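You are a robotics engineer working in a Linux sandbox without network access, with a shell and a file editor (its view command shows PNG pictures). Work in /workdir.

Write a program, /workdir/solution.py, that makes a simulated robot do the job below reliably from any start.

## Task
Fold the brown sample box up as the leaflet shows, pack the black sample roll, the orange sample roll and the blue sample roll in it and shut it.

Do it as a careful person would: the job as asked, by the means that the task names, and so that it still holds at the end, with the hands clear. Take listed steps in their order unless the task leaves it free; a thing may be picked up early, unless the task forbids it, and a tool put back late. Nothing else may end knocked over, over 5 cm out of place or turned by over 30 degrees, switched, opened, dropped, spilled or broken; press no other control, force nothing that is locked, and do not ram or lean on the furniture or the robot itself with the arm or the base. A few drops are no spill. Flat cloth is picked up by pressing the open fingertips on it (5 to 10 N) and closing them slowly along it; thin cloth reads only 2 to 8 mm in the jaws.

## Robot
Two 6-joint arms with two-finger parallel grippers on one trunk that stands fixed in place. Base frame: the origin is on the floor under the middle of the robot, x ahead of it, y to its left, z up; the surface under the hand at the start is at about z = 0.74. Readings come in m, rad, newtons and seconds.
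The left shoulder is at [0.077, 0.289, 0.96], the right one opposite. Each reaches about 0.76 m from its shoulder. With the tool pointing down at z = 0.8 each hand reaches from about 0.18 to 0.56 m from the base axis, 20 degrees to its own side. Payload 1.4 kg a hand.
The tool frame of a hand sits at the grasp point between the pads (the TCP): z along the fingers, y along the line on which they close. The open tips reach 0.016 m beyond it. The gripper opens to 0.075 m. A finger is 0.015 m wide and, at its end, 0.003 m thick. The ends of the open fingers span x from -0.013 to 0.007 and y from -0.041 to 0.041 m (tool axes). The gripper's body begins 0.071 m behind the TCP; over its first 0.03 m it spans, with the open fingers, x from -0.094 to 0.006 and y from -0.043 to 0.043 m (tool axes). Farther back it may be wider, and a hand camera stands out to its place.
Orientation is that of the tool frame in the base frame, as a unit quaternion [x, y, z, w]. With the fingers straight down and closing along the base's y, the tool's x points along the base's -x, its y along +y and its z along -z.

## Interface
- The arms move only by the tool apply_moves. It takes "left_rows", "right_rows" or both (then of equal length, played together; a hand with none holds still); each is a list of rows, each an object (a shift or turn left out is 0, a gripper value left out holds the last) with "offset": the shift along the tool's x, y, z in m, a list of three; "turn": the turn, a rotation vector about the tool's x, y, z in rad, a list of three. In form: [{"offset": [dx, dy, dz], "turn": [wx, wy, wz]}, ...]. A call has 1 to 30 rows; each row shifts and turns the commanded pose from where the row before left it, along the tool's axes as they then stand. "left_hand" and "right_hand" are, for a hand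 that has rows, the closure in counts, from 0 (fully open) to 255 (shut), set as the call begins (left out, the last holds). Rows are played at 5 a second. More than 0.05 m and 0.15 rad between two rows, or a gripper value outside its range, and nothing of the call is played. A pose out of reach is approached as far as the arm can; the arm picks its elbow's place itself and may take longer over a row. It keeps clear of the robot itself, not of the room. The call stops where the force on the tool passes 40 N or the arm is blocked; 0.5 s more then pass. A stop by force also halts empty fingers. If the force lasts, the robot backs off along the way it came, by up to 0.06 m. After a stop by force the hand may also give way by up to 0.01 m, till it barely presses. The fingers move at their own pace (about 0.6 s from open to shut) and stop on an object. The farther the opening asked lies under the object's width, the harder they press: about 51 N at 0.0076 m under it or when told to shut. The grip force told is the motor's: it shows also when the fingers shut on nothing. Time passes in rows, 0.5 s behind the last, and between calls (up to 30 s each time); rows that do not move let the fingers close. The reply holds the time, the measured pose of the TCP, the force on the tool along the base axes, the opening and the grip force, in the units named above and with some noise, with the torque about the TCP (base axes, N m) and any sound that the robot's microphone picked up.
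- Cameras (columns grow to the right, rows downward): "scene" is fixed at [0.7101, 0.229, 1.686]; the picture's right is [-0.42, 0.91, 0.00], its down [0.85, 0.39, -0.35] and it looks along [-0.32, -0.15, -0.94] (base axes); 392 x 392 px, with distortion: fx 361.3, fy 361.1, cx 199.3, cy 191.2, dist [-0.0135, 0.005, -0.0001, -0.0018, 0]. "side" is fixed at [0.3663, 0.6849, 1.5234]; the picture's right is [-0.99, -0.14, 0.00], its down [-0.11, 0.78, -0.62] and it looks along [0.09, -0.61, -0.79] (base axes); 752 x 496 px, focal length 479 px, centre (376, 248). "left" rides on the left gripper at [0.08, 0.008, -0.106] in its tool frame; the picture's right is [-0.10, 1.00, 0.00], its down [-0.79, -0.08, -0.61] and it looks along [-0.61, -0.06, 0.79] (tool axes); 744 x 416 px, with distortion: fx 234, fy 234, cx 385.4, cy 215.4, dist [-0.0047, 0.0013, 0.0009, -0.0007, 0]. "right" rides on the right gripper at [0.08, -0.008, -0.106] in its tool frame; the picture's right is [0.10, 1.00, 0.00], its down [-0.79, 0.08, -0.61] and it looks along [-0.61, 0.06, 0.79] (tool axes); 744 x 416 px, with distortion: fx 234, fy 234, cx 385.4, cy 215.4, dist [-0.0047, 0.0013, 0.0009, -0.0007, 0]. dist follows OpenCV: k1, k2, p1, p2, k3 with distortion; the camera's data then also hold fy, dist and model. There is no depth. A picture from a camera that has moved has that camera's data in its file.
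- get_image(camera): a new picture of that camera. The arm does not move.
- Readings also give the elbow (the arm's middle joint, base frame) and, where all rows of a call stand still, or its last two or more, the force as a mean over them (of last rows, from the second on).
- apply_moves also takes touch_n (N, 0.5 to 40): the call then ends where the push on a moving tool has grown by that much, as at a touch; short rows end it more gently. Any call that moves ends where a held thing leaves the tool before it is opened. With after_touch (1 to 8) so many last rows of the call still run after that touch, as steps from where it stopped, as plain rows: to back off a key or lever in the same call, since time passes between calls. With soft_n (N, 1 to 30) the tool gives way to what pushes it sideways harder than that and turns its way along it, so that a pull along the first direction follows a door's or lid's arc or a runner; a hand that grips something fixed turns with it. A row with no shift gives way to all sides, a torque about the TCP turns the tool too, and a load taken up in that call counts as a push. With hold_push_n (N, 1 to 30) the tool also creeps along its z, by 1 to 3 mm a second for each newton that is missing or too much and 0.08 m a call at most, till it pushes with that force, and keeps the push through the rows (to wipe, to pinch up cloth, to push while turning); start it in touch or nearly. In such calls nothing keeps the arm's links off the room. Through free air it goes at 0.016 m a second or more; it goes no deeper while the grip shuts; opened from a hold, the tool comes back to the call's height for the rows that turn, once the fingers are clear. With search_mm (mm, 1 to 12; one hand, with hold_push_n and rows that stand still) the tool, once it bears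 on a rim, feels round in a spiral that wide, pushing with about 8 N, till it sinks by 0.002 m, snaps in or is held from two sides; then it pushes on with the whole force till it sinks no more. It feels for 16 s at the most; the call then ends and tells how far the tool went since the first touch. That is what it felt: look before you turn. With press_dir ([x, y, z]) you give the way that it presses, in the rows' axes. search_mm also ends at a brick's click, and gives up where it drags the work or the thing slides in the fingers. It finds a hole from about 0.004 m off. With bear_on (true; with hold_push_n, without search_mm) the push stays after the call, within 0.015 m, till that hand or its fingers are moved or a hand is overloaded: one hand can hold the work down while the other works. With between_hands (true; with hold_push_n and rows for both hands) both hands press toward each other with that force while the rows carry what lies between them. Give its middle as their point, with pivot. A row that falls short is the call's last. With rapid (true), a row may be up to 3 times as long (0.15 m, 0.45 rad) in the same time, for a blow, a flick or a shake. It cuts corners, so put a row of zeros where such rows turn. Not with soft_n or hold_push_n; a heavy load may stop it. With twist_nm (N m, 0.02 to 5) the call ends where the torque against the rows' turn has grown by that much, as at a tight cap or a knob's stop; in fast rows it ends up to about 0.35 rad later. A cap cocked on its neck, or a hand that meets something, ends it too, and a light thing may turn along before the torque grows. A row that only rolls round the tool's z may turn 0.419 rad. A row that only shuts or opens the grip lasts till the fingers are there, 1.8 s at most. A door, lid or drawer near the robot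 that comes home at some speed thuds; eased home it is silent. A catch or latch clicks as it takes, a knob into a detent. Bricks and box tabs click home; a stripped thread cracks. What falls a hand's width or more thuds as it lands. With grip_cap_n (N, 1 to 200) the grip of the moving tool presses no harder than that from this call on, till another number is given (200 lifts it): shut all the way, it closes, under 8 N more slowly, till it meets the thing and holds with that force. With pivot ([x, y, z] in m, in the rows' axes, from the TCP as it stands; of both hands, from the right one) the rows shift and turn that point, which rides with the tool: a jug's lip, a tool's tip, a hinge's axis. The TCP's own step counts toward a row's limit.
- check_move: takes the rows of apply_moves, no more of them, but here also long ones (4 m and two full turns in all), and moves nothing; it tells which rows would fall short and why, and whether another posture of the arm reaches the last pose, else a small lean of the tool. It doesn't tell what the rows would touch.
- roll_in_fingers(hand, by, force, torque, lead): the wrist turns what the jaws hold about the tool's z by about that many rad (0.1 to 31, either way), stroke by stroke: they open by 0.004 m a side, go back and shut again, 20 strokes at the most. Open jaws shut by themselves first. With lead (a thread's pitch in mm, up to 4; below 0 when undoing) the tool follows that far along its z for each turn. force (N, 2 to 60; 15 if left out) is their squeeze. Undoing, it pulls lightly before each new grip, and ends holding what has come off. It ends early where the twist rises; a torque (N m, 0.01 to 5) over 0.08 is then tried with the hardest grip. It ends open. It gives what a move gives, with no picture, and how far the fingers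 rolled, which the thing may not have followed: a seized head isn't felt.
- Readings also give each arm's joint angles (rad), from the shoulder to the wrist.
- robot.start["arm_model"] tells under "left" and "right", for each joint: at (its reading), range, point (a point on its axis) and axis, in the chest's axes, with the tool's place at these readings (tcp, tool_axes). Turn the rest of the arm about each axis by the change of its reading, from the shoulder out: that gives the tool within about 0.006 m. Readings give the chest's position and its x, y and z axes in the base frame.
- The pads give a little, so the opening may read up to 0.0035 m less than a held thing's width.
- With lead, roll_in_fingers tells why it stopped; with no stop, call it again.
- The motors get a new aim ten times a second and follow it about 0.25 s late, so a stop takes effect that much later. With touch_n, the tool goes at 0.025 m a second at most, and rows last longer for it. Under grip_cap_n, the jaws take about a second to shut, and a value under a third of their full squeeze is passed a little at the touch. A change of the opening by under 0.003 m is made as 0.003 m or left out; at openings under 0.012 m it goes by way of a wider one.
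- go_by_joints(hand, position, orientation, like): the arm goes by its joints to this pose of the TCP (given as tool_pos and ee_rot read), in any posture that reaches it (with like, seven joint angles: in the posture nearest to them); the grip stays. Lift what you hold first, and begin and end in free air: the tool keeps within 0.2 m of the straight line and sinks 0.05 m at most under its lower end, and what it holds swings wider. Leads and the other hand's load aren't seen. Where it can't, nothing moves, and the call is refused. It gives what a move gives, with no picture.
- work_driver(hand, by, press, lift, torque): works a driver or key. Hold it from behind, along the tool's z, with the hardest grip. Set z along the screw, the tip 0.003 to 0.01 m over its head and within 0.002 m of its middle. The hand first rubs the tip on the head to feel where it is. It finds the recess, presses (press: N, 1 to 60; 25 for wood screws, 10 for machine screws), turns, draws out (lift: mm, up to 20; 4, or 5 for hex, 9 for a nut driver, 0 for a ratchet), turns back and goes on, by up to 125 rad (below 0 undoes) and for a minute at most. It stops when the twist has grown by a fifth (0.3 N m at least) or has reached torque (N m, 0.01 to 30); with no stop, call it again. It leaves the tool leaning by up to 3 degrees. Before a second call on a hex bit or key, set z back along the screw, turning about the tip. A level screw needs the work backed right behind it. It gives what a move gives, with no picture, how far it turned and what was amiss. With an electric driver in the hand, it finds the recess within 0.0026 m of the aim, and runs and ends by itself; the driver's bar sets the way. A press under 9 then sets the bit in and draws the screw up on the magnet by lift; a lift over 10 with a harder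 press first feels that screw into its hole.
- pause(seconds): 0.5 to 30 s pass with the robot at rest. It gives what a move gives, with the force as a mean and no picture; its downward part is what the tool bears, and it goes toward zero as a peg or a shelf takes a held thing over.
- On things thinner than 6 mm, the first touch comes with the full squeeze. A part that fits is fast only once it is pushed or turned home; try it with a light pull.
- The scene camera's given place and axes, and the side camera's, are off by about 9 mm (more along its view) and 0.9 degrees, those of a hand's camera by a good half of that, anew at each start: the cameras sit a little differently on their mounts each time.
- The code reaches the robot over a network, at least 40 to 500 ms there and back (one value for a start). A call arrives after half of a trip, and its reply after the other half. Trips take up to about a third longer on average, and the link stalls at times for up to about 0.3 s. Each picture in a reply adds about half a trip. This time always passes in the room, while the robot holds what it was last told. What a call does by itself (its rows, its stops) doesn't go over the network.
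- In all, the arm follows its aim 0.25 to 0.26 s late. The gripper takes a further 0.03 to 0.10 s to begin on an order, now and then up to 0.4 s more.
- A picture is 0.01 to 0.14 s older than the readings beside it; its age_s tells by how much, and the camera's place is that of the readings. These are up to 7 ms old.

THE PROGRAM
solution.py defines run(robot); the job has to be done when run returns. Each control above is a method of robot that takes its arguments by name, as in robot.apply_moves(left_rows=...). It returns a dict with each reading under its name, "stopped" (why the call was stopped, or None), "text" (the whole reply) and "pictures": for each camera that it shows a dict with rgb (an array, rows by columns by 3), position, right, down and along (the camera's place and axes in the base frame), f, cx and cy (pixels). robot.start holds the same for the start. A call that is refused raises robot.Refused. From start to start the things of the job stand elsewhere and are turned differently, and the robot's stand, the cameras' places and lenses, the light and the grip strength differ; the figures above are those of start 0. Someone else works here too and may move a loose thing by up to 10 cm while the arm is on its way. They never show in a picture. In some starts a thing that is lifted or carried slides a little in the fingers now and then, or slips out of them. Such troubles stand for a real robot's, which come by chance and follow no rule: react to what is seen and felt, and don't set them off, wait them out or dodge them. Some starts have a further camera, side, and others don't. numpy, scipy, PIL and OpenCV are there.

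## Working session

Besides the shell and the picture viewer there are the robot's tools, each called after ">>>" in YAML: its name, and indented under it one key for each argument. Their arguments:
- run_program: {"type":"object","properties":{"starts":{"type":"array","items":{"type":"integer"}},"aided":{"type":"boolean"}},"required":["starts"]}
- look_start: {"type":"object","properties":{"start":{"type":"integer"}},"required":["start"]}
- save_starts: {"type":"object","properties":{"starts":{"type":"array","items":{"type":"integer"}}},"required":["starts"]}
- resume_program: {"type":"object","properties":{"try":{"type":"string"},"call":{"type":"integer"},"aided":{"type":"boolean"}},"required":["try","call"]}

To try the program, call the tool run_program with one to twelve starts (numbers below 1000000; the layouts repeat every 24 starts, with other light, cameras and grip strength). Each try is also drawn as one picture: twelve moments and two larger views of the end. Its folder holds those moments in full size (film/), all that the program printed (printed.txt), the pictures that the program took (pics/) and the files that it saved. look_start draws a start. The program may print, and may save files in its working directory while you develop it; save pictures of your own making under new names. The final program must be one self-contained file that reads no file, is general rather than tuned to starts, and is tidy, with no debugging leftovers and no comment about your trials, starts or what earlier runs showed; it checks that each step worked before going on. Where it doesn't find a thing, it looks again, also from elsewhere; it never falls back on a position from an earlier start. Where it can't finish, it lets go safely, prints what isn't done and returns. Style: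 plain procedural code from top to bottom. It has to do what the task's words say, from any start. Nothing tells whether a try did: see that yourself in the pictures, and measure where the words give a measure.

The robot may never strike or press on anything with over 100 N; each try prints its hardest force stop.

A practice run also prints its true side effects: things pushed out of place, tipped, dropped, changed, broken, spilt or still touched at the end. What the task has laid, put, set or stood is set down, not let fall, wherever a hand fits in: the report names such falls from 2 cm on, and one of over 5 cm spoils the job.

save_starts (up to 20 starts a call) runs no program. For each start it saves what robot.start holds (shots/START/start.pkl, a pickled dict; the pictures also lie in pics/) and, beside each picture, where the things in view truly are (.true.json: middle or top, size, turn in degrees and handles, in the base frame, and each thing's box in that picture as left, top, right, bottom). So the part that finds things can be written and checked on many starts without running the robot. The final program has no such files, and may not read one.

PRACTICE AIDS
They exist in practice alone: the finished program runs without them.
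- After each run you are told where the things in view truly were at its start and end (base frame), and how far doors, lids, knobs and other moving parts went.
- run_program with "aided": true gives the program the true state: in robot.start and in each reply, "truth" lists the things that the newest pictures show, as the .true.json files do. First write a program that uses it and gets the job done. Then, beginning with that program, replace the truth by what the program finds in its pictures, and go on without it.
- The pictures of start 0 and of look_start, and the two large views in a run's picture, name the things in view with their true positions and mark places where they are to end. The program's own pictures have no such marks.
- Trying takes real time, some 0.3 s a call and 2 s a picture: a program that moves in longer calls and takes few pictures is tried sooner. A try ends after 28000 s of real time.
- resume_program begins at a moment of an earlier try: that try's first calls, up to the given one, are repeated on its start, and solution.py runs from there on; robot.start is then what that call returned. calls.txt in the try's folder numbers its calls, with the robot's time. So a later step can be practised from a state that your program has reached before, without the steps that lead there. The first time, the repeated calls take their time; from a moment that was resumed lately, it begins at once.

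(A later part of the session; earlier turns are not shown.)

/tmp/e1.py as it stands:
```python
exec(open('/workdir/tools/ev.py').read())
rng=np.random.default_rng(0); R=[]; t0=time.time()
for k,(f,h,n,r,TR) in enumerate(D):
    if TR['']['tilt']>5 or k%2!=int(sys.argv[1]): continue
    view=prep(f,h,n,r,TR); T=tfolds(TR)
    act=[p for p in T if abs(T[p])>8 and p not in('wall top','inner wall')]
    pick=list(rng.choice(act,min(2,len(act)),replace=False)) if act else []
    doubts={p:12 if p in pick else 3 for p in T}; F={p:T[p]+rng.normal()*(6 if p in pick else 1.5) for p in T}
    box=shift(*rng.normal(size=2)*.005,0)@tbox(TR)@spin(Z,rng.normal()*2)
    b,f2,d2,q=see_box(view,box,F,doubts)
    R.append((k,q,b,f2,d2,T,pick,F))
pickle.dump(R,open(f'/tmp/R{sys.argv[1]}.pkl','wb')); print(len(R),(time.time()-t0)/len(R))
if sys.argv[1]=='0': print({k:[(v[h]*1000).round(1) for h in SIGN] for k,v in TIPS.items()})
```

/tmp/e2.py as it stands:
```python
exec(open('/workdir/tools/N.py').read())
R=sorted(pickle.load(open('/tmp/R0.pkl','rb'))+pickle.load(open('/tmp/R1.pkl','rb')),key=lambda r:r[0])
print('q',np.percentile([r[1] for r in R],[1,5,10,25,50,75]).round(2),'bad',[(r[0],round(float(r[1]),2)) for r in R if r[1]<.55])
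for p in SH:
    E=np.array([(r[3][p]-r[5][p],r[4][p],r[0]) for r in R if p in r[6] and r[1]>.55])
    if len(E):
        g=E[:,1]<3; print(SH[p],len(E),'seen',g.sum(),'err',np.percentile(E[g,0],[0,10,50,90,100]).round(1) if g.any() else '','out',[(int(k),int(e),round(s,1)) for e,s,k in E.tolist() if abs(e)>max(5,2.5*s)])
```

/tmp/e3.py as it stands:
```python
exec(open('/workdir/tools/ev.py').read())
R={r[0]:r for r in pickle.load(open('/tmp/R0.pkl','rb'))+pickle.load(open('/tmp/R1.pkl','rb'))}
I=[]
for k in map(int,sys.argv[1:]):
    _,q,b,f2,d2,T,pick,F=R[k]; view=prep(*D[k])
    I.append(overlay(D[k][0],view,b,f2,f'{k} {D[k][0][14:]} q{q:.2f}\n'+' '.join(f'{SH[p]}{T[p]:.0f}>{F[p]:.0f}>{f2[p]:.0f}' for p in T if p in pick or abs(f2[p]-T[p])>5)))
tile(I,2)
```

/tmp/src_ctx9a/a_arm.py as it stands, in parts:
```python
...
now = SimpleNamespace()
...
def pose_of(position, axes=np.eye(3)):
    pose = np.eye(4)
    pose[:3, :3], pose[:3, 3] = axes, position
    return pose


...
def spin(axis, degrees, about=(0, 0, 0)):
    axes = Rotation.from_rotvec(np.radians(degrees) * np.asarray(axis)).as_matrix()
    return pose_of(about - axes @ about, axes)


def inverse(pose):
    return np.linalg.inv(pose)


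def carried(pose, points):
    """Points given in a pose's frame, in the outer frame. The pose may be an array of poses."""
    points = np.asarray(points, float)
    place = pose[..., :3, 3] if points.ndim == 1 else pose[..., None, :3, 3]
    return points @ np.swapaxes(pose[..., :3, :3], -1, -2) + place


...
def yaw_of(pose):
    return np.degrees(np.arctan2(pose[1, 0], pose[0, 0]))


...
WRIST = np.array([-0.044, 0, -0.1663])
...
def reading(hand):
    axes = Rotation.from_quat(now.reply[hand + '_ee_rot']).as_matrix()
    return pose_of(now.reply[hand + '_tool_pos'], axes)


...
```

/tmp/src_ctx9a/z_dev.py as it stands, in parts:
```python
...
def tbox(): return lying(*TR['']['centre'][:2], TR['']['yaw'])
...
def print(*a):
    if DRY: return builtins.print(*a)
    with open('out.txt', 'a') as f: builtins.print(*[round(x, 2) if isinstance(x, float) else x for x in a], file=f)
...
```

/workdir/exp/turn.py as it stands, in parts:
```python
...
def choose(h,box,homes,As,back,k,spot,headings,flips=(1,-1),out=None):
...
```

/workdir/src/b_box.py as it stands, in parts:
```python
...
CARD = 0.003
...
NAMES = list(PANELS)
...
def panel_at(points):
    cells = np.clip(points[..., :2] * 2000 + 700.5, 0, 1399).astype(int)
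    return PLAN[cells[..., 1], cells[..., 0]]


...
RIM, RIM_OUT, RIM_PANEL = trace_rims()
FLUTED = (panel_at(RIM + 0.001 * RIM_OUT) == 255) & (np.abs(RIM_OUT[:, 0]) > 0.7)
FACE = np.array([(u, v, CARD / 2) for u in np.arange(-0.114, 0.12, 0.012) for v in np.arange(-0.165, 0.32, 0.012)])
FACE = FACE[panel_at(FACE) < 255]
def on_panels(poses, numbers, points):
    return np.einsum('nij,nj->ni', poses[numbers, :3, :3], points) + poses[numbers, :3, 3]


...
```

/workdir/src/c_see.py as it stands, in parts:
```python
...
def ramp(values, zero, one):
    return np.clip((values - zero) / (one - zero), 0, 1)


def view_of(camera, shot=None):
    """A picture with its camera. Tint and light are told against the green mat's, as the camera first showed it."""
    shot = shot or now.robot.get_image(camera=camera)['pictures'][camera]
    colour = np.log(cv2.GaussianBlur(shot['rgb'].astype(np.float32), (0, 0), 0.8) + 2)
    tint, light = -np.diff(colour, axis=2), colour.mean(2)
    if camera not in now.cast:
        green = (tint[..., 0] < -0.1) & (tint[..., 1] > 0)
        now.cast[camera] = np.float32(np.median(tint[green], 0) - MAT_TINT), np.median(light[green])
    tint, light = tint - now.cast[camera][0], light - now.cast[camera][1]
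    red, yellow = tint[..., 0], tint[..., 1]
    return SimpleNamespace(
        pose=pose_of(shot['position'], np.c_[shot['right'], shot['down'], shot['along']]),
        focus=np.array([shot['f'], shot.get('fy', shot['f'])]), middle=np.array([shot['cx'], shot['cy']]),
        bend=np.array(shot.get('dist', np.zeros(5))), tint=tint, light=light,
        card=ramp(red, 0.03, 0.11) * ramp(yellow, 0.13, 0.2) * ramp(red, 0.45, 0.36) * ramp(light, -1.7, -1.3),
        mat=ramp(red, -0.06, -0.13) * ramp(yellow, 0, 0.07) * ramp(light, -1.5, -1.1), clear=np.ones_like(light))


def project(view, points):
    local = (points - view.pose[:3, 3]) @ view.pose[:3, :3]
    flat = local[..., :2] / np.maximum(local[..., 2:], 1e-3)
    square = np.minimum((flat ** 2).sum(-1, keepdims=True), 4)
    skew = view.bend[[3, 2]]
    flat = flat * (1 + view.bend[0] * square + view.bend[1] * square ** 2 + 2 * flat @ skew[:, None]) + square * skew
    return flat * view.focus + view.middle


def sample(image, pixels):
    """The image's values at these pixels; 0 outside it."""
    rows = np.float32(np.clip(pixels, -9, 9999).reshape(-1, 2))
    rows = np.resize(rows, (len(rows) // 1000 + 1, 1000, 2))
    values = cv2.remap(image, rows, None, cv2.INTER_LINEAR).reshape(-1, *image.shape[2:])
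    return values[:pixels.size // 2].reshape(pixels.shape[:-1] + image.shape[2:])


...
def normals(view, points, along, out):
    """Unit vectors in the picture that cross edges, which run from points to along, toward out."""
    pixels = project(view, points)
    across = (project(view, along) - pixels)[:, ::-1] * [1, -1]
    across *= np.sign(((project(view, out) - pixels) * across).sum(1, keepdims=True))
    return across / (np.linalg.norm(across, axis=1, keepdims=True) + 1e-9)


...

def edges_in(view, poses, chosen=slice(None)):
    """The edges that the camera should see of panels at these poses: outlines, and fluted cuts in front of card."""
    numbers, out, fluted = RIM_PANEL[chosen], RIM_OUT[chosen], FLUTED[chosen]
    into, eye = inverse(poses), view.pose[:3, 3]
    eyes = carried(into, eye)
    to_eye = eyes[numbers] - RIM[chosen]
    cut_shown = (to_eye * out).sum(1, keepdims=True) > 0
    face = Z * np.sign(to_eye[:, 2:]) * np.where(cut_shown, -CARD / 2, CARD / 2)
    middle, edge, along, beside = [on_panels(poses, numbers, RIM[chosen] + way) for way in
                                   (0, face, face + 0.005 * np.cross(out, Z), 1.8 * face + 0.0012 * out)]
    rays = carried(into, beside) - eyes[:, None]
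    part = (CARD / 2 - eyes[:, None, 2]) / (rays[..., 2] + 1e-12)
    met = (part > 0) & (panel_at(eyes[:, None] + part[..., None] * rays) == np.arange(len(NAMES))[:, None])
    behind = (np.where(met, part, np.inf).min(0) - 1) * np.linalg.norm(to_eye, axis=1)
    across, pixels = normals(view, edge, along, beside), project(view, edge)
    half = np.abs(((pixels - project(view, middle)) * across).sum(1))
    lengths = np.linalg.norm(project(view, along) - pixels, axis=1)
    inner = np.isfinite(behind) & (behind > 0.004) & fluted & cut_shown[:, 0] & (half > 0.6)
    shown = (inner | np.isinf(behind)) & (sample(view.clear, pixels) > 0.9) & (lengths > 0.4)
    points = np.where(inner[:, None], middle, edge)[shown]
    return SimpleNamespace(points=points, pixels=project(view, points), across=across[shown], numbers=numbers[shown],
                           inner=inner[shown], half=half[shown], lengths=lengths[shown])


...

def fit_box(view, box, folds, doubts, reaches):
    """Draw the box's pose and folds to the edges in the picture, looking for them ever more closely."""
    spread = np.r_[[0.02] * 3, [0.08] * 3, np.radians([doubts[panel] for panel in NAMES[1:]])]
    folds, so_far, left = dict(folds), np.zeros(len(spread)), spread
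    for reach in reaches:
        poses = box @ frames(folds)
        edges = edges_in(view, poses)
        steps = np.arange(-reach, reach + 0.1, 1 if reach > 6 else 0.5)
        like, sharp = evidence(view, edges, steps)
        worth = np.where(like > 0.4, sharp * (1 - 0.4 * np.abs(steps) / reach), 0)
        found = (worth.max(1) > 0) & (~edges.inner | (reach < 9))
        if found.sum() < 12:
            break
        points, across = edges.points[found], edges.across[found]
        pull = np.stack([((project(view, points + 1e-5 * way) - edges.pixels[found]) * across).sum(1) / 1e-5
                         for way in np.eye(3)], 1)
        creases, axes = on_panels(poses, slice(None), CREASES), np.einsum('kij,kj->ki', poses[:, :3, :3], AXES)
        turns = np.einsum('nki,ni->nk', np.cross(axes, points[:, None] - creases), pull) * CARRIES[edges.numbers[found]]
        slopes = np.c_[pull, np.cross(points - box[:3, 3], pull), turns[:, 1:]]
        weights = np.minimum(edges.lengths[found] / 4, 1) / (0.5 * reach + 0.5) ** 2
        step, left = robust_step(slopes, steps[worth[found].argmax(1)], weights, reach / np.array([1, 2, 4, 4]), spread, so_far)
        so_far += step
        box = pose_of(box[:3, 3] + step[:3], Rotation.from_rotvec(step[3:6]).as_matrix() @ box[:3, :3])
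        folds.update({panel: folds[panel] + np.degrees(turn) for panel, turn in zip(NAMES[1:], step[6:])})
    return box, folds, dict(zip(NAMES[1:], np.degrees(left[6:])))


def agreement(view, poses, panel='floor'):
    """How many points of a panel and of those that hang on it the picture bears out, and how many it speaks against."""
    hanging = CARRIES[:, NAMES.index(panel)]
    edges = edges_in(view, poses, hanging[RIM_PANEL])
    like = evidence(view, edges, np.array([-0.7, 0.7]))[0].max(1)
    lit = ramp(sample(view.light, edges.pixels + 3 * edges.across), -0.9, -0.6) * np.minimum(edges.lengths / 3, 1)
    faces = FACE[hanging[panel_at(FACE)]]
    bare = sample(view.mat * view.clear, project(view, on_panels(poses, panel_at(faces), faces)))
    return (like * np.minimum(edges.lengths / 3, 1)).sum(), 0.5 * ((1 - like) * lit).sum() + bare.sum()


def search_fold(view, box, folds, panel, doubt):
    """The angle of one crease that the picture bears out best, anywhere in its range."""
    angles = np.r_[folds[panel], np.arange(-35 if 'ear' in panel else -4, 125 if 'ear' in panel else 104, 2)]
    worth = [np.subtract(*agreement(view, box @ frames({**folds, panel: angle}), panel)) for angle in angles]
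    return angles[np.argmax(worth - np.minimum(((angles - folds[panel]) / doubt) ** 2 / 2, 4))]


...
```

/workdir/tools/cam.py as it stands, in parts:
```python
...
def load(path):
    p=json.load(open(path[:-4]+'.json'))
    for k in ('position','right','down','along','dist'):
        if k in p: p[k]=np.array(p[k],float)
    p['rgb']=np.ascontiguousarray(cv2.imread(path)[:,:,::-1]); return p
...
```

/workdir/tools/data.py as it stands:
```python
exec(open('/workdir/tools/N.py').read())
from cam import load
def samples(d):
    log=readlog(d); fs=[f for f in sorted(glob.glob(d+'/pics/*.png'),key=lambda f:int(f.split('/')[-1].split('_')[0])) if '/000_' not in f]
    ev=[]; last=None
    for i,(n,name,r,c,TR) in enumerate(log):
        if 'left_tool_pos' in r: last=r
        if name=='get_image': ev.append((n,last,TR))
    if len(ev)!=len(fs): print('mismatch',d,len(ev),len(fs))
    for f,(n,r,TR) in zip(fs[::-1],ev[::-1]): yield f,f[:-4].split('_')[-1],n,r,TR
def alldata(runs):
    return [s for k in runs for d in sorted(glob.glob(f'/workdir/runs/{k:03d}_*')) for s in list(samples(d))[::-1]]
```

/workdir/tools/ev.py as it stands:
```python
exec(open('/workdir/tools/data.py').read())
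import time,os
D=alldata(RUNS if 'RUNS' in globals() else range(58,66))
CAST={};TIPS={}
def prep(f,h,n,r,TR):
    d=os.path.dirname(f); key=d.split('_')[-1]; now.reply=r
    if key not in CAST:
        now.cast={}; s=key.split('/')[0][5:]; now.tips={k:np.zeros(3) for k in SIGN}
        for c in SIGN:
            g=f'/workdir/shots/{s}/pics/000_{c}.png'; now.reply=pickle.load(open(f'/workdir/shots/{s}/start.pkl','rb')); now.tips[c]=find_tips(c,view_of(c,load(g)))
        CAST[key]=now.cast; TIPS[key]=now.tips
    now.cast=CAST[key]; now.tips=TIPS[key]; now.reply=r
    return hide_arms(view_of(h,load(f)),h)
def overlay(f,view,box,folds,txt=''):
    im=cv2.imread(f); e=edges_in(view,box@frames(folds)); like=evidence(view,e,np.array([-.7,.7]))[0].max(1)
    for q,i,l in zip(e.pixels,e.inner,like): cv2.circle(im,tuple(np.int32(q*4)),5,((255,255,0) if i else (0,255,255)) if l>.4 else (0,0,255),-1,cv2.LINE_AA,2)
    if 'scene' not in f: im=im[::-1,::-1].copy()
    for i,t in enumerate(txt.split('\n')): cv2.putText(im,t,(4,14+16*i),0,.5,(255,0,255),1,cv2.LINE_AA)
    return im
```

View /workdir/v/a.png

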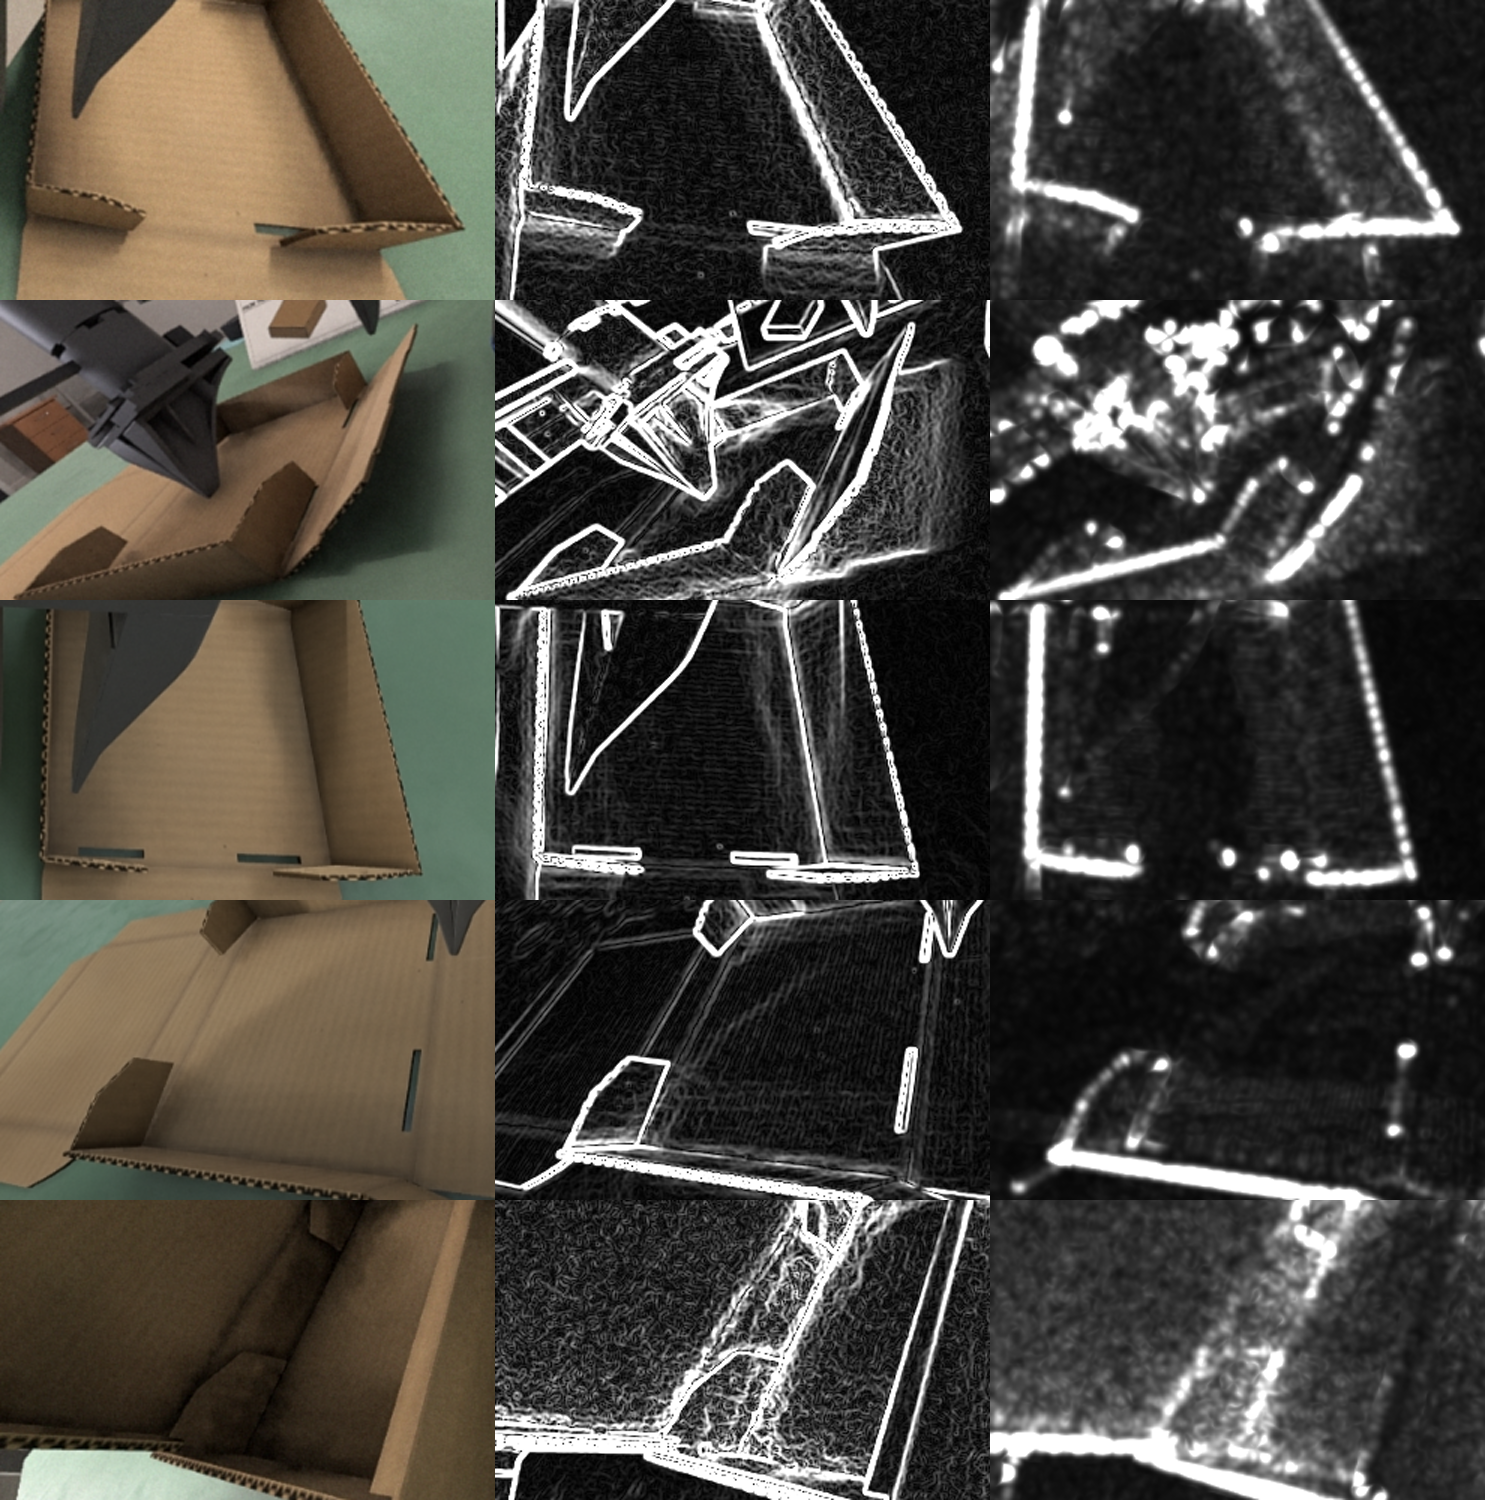

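```bash
cd /workdir; python3 - <<'E'
s=open('src/c_see.py').read()
a=s.index("    red, yellow = tint[..., 0]"); b=s.index("def project(")
s=s[:a]+'''    red, yellow = tint[..., 0], tint[..., 1]
    card = ramp(red, 0.03, 0.11) * ramp(yellow, 0.13, 0.2) * ramp(red, 0.48, 0.38) * ramp(light, -2.2, -1.6)
    mat = ramp(red, -0.05, -0.12) * ramp(yellow, 0, 0.07) * ramp(light, -2.2, -1.6)
    grey = np.log(np.exp(light) + 0.15)
    grain = np.sqrt(cv2.cornerMinEigenVal(grey, 5).clip(0))
    return SimpleNamespace(
        pose=pose_of(shot['position'], np.c_[shot['right'], shot['down'], shot['along']]),
        focus=np.array([shot['f'], shot.get('fy', shot['f'])]), middle=np.array([shot['cx'], shot['cy']]),
        bend=np.array(shot.get('dist', np.zeros(5))), tint=tint, light=light, grey=grey, card=card, mat=mat,
        other=np.maximum(mat, (1 - card) * ramp(light, -0.5, -0.2)), clear=np.ones_like(light),
        grain=cv2.GaussianBlur(grain, (0, 0), 1))


'''+s[b:]
a=s.index("def edges_in("); b=s.index("def fit_box(")
s=s[:a]+'''OUTLINE, FLUTES, STEP = range(3)


def edges_in(view, poses):
    """The edges that the camera should see of panels at these poses: outlines, fluted cuts, and steps from card to card."""
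    into = inverse(poses)
    eyes = carried(into, view.pose[:3, 3])
    to_eye = eyes[RIM_PANEL] - RIM
    cut_shown = (to_eye * RIM_OUT).sum(1) > 0
    face = Z * (np.sign(to_eye[:, 2]) * np.where(cut_shown, -CARD / 2, CARD / 2))[:, None]
    middle, edge, along, beside = [on_panels(poses, RIM_PANEL, RIM + way) for way in
                                   (0, face, face + 0.005 * RIM_ALONG, 1.8 * face + 0.0012 * RIM_OUT)]
    rays = carried(into, beside) - eyes[:, None]
    part = (CARD / 2 - eyes[:, None, 2]) / (rays[..., 2] + 1e-12)
    met = (part > 0) & (panel_at(eyes[:, None] + part[..., None] * rays) == np.arange(len(NAMES))[:, None])
    behind = (np.where(met, part, np.inf).min(0) - 1) * np.linalg.norm(to_eye, axis=1)
    across, pixels = normals(view, edge, along, beside), project(view, edge)
    lengths = np.linalg.norm(project(view, along) - pixels, axis=1)
    shown = (behind > 0.003) & (sample(view.clear, pixels) > 0.9) & (lengths > 0.4)
    fluted = FLUTED & cut_shown & (((pixels - project(view, middle)) * across).sum(1) > 0.9) & (lengths > 3)
    kinds, chosen = np.nonzero([shown & np.isinf(behind), shown & fluted, shown & ~fluted & (behind > 0.008) & (behind < 1)])
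    points = np.where(kinds[:, None] == FLUTES, middle[chosen], edge[chosen])
    pixels, across, lengths = project(view, points), across[chosen], lengths[chosen]
    apart = pixels[:, None] - pixels
    aside, ahead = (apart * across).sum(-1), np.abs((apart * across[:, ::-1] * [1, -1]).sum(-1))
    crowd = (ramp(np.abs(aside), 4, 2) * ramp(ahead / lengths, 1, 0) * (kinds[:, None] == kinds)).sum(1)
    return SimpleNamespace(points=points, pixels=pixels, across=across, numbers=RIM_PANEL[chosen], kinds=kinds,
                           weights=np.minimum(lengths / 4, 1) / crowd * np.where(kinds == STEP, 0.6, 1))


def evidence(view, edges, steps):
    """At these steps across each edge: how much the picture bears it out, how sharply, and how much it says no."""
    def at(image, offset):
        return sample(image, edges.pixels[:, None] + (steps + offset)[:, None] * edges.across[:, None])

    inside, outside, grain = at(view.card, -2), at(view.card, 2), at(view.grain, 0)
    flutes = ramp(grain - np.minimum(at(view.grain, 8), at(view.grain, -8)), 0.004, 0.012) * np.maximum(inside, outside)
    change = np.abs(at(view.grey, 1) - at(view.grey, -1))
    step = ramp(change, 0.03, 0.1) * inside * outside
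    like = np.choose(edges.kinds[:, None], [inside * at(view.other, 2), flutes, step]) * at(view.clear, 2)
    sharp = np.choose(edges.kinds[:, None], [np.linalg.norm(at(view.tint, 0.8) - at(view.tint, -0.8), axis=-1), grain, change])
    known = np.maximum(at(view.card, 0), at(view.other, 0))
    unlike = np.choose(edges.kinds[:, None], [np.maximum(outside, at(view.other, -2)), known - flutes, 0.5 * (known - step)])
    return like, sharp, unlike.clip(0)


'''+s[b:]
s=s.replace("like, sharp = evidence(view, edges, steps)","like, sharp, _ = evidence(view, edges, steps)")
s=s.replace("(~edges.inner | (reach < 9))","((edges.kinds != STEP) | (reach < 5))")
s=s.replace("weights = np.minimum(edges.lengths[found] / 4, 1) / (0.5 * reach + 0.5) ** 2","weights = edges.weights[found] / (0.5 * reach + 0.5) ** 2")
a=s.index("def agreement("); b=s.index("def search_fold(")
s=s[:a]+'''def agreement(view, poses):
    """How many points of panels at these poses the picture bears out, and how many it speaks against."""
    edges = edges_in(view, poses)
    like, _, unlike = evidence(view, edges, np.array([-0.7, 0.7]))
    faces = project(view, on_panels(poses, panel_at(FACE), FACE))
    return edges.weights @ like.max(1), 0.7 * edges.weights @ unlike.min(1) + sample(view.mat, faces) @ sample(view.clear, faces)


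'''+s[b:]
s=s.replace("angle}), panel))","angle})))").replace("** 2 / 2, 4))]","** 2 / 2, 6))]")
open('src/c_see.py','w').write(s)
s=open('src/b_box.py').read()
s=s.replace("FLUTED = ","RIM_ALONG = np.cross(RIM_OUT, Z)\nFLUTED = ")
open('src/b_box.py','w').write(s)
s=open('tools/ev.py').read()
s=s.replace("zip(e.pixels,e.inner,like)","zip(e.pixels,e.kinds,like)").replace("((255,255,0) if i else (0,255,255))","[(0,255,255),(255,255,0),(255,0,0)][i]")
open('tools/ev.py','w').write(s)
E
cat > /tmp/go <<'E'
export OMP_NUM_THREADS=1 OPENBLAS_NUM_THREADS=1; (python3 /tmp/e1.py 0 | grep -v 'mism\|pics' & python3 /tmp/e1.py 1 | grep -v mism; wait); python3 /tmp/e2.py
E
bash /tmp/go
```

```text
177 0.6756398031267069
174 0.7012249272445152
q [0.74 0.82 0.84 0.88 0.91 0.93] bad [(10, 0.26), (121, 0.4)]
LS 100 seen 87 err [-11.   -1.7   0.2   1.7   7.9] out [(139, 7, 0.9), (159, 14, 4.0), (352, -10, 2.7)]
RS 90 seen 78 err [-8.  -2.1  0.4  2.5  7.5] out [(96, 7, 2.6), (352, -8, 2.8)]
LFE 62 seen 37 err [-4.5 -1.4  0.2  2.4 12.9] out [(32, 7, 1.8), (345, 12, 2.1)]
RFE 89 seen 45 err [-6.9 -1.7  0.2  1.9 17.7] out [(3, 23, 6.4), (12, 23, 6.6), (41, -6, 1.0), (42, 17, 2.0)]
LBE 52 seen 36 err [-2.5 -1.9 -0.   1.2  5. ] out []
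RBE 60 seen 42 err [-3.5 -1.8  0.5  5.1 14.8] out [(28, 14, 2.7), (29, 9, 3.3), (159, 7, 2.8), (237, 5, 2.0), (330, 7, 1.6)]
FW 17 seen 15 err [-17.1 -10.7  -0.2   4.8   7. ] out [(5, -6, 0.9), (31, 5, 0.7), (46, -17, 1.6), (47, -13, 1.2), (196, 6, 2.1)]
BW 10 seen 9 err [-3.5 -3.1 -1.9  0.8  1.2] out []
LID 2 seen 2 err [-0.2 -0.1  0.3  0.7  0.8] out []
FL 3 seen 2 err [0.7 0.9 1.7 2.5 2.7] out []
LW 13 seen 9 err [-0.2 -0.1  1.   3.8  5.9] out [(28, 5, 0.6)]
RW 4 seen 2 err [-1.1 -0.6  1.2  3.1  3.6] out []
```

```bash
cd /workdir; python3 /tmp/e3.py 10 121 139 352 345 196 | grep -v mism
```

```text
(no output)
```

View /workdir/v/a.png

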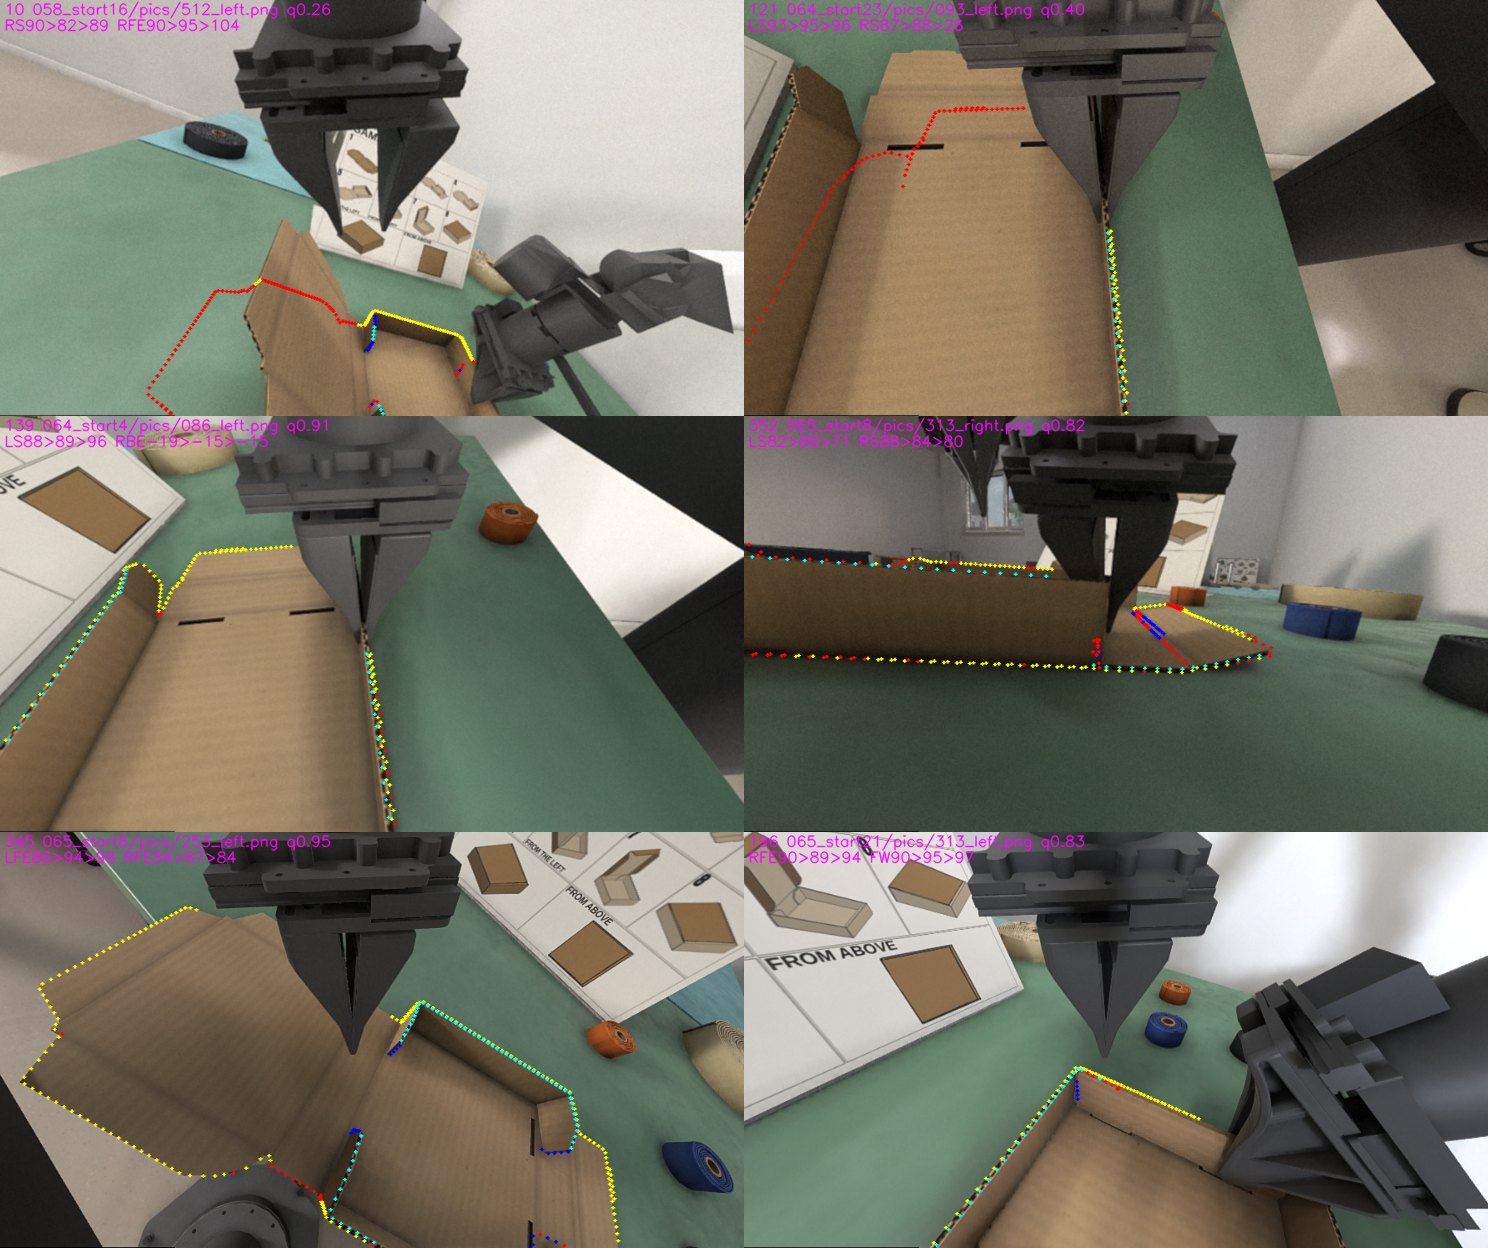

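```bash
cd /workdir; cat > /tmp/e5.py <<'E'
exec(open('/workdir/tools/ev.py').read())
R=[r for r in pickle.load(open('/tmp/R0.pkl','rb'))+pickle.load(open('/tmp/R1.pkl','rb')) if r[1]>.8]
for name,pt in (('tcp',(0,0,0)),('cam',(.08,0,-.106)),('wrist',WRIST),('mid',(0,0,-.08))):
    E=[]
    for k,q,b,*_ in R:
        f,h,n,r,TR=D[k]; now.reply=r; c=carried(reading(h),pt); ax=np.cross(b[:3,2],Z); a=np.degrees(np.arcsin(np.linalg.norm(ax)))
        L=spin(ax/np.linalg.norm(ax),a,c)@b; t=tbox(TR)
        E.append([*(L[:3,3]-t[:3,3])*1000,yaw_of(L)-yaw_of(t),a])
    print(name); print(np.percentile(E,[2,15,50,85,98],axis=0).round(1))
E
python3 /tmp/e5.py | grep -v mism
```

```text
tcp
[[-12.  -12.3 -11.7  -1.7   0.5]
 [ -6.8  -6.8  -6.8  -0.6   1.3]
 [  0.9  -0.3  -2.7   1.    2.2]
 [  6.    7.7   3.9   2.3   3.5]
 [ 10.9  15.5  12.    3.8   5.1]]
cam
[[-18.5 -13.4 -13.6  -1.7   0.5]
 [ -8.6  -6.3  -7.7  -0.6   1.3]
 [ -0.4   0.5  -2.7   1.    2.2]
 [  6.8   7.5   2.9   2.3   3.5]
 [ 12.3  14.7   9.4   3.8   5.1]]
wrist
[[-20.5 -15.8 -10.7  -1.7   0.5]
 [-11.   -5.9  -7.   -0.6   1.3]
 [ -1.    0.6  -2.5   1.    2.2]
 [  7.8   7.9   4.4   2.3   3.5]
 [ 14.6  16.5  12.    3.8   5.1]]
mid
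[[-14.9 -13.6 -11.4  -1.7   0.5]
 [ -8.   -6.5  -6.9  -0.6   1.3]
 [ -0.2   0.2  -2.8   1.    2.2]
 [  6.4   7.6   3.9   2.3   3.5]
 [ 11.8  15.4  10.9   3.8   5.1]]
```

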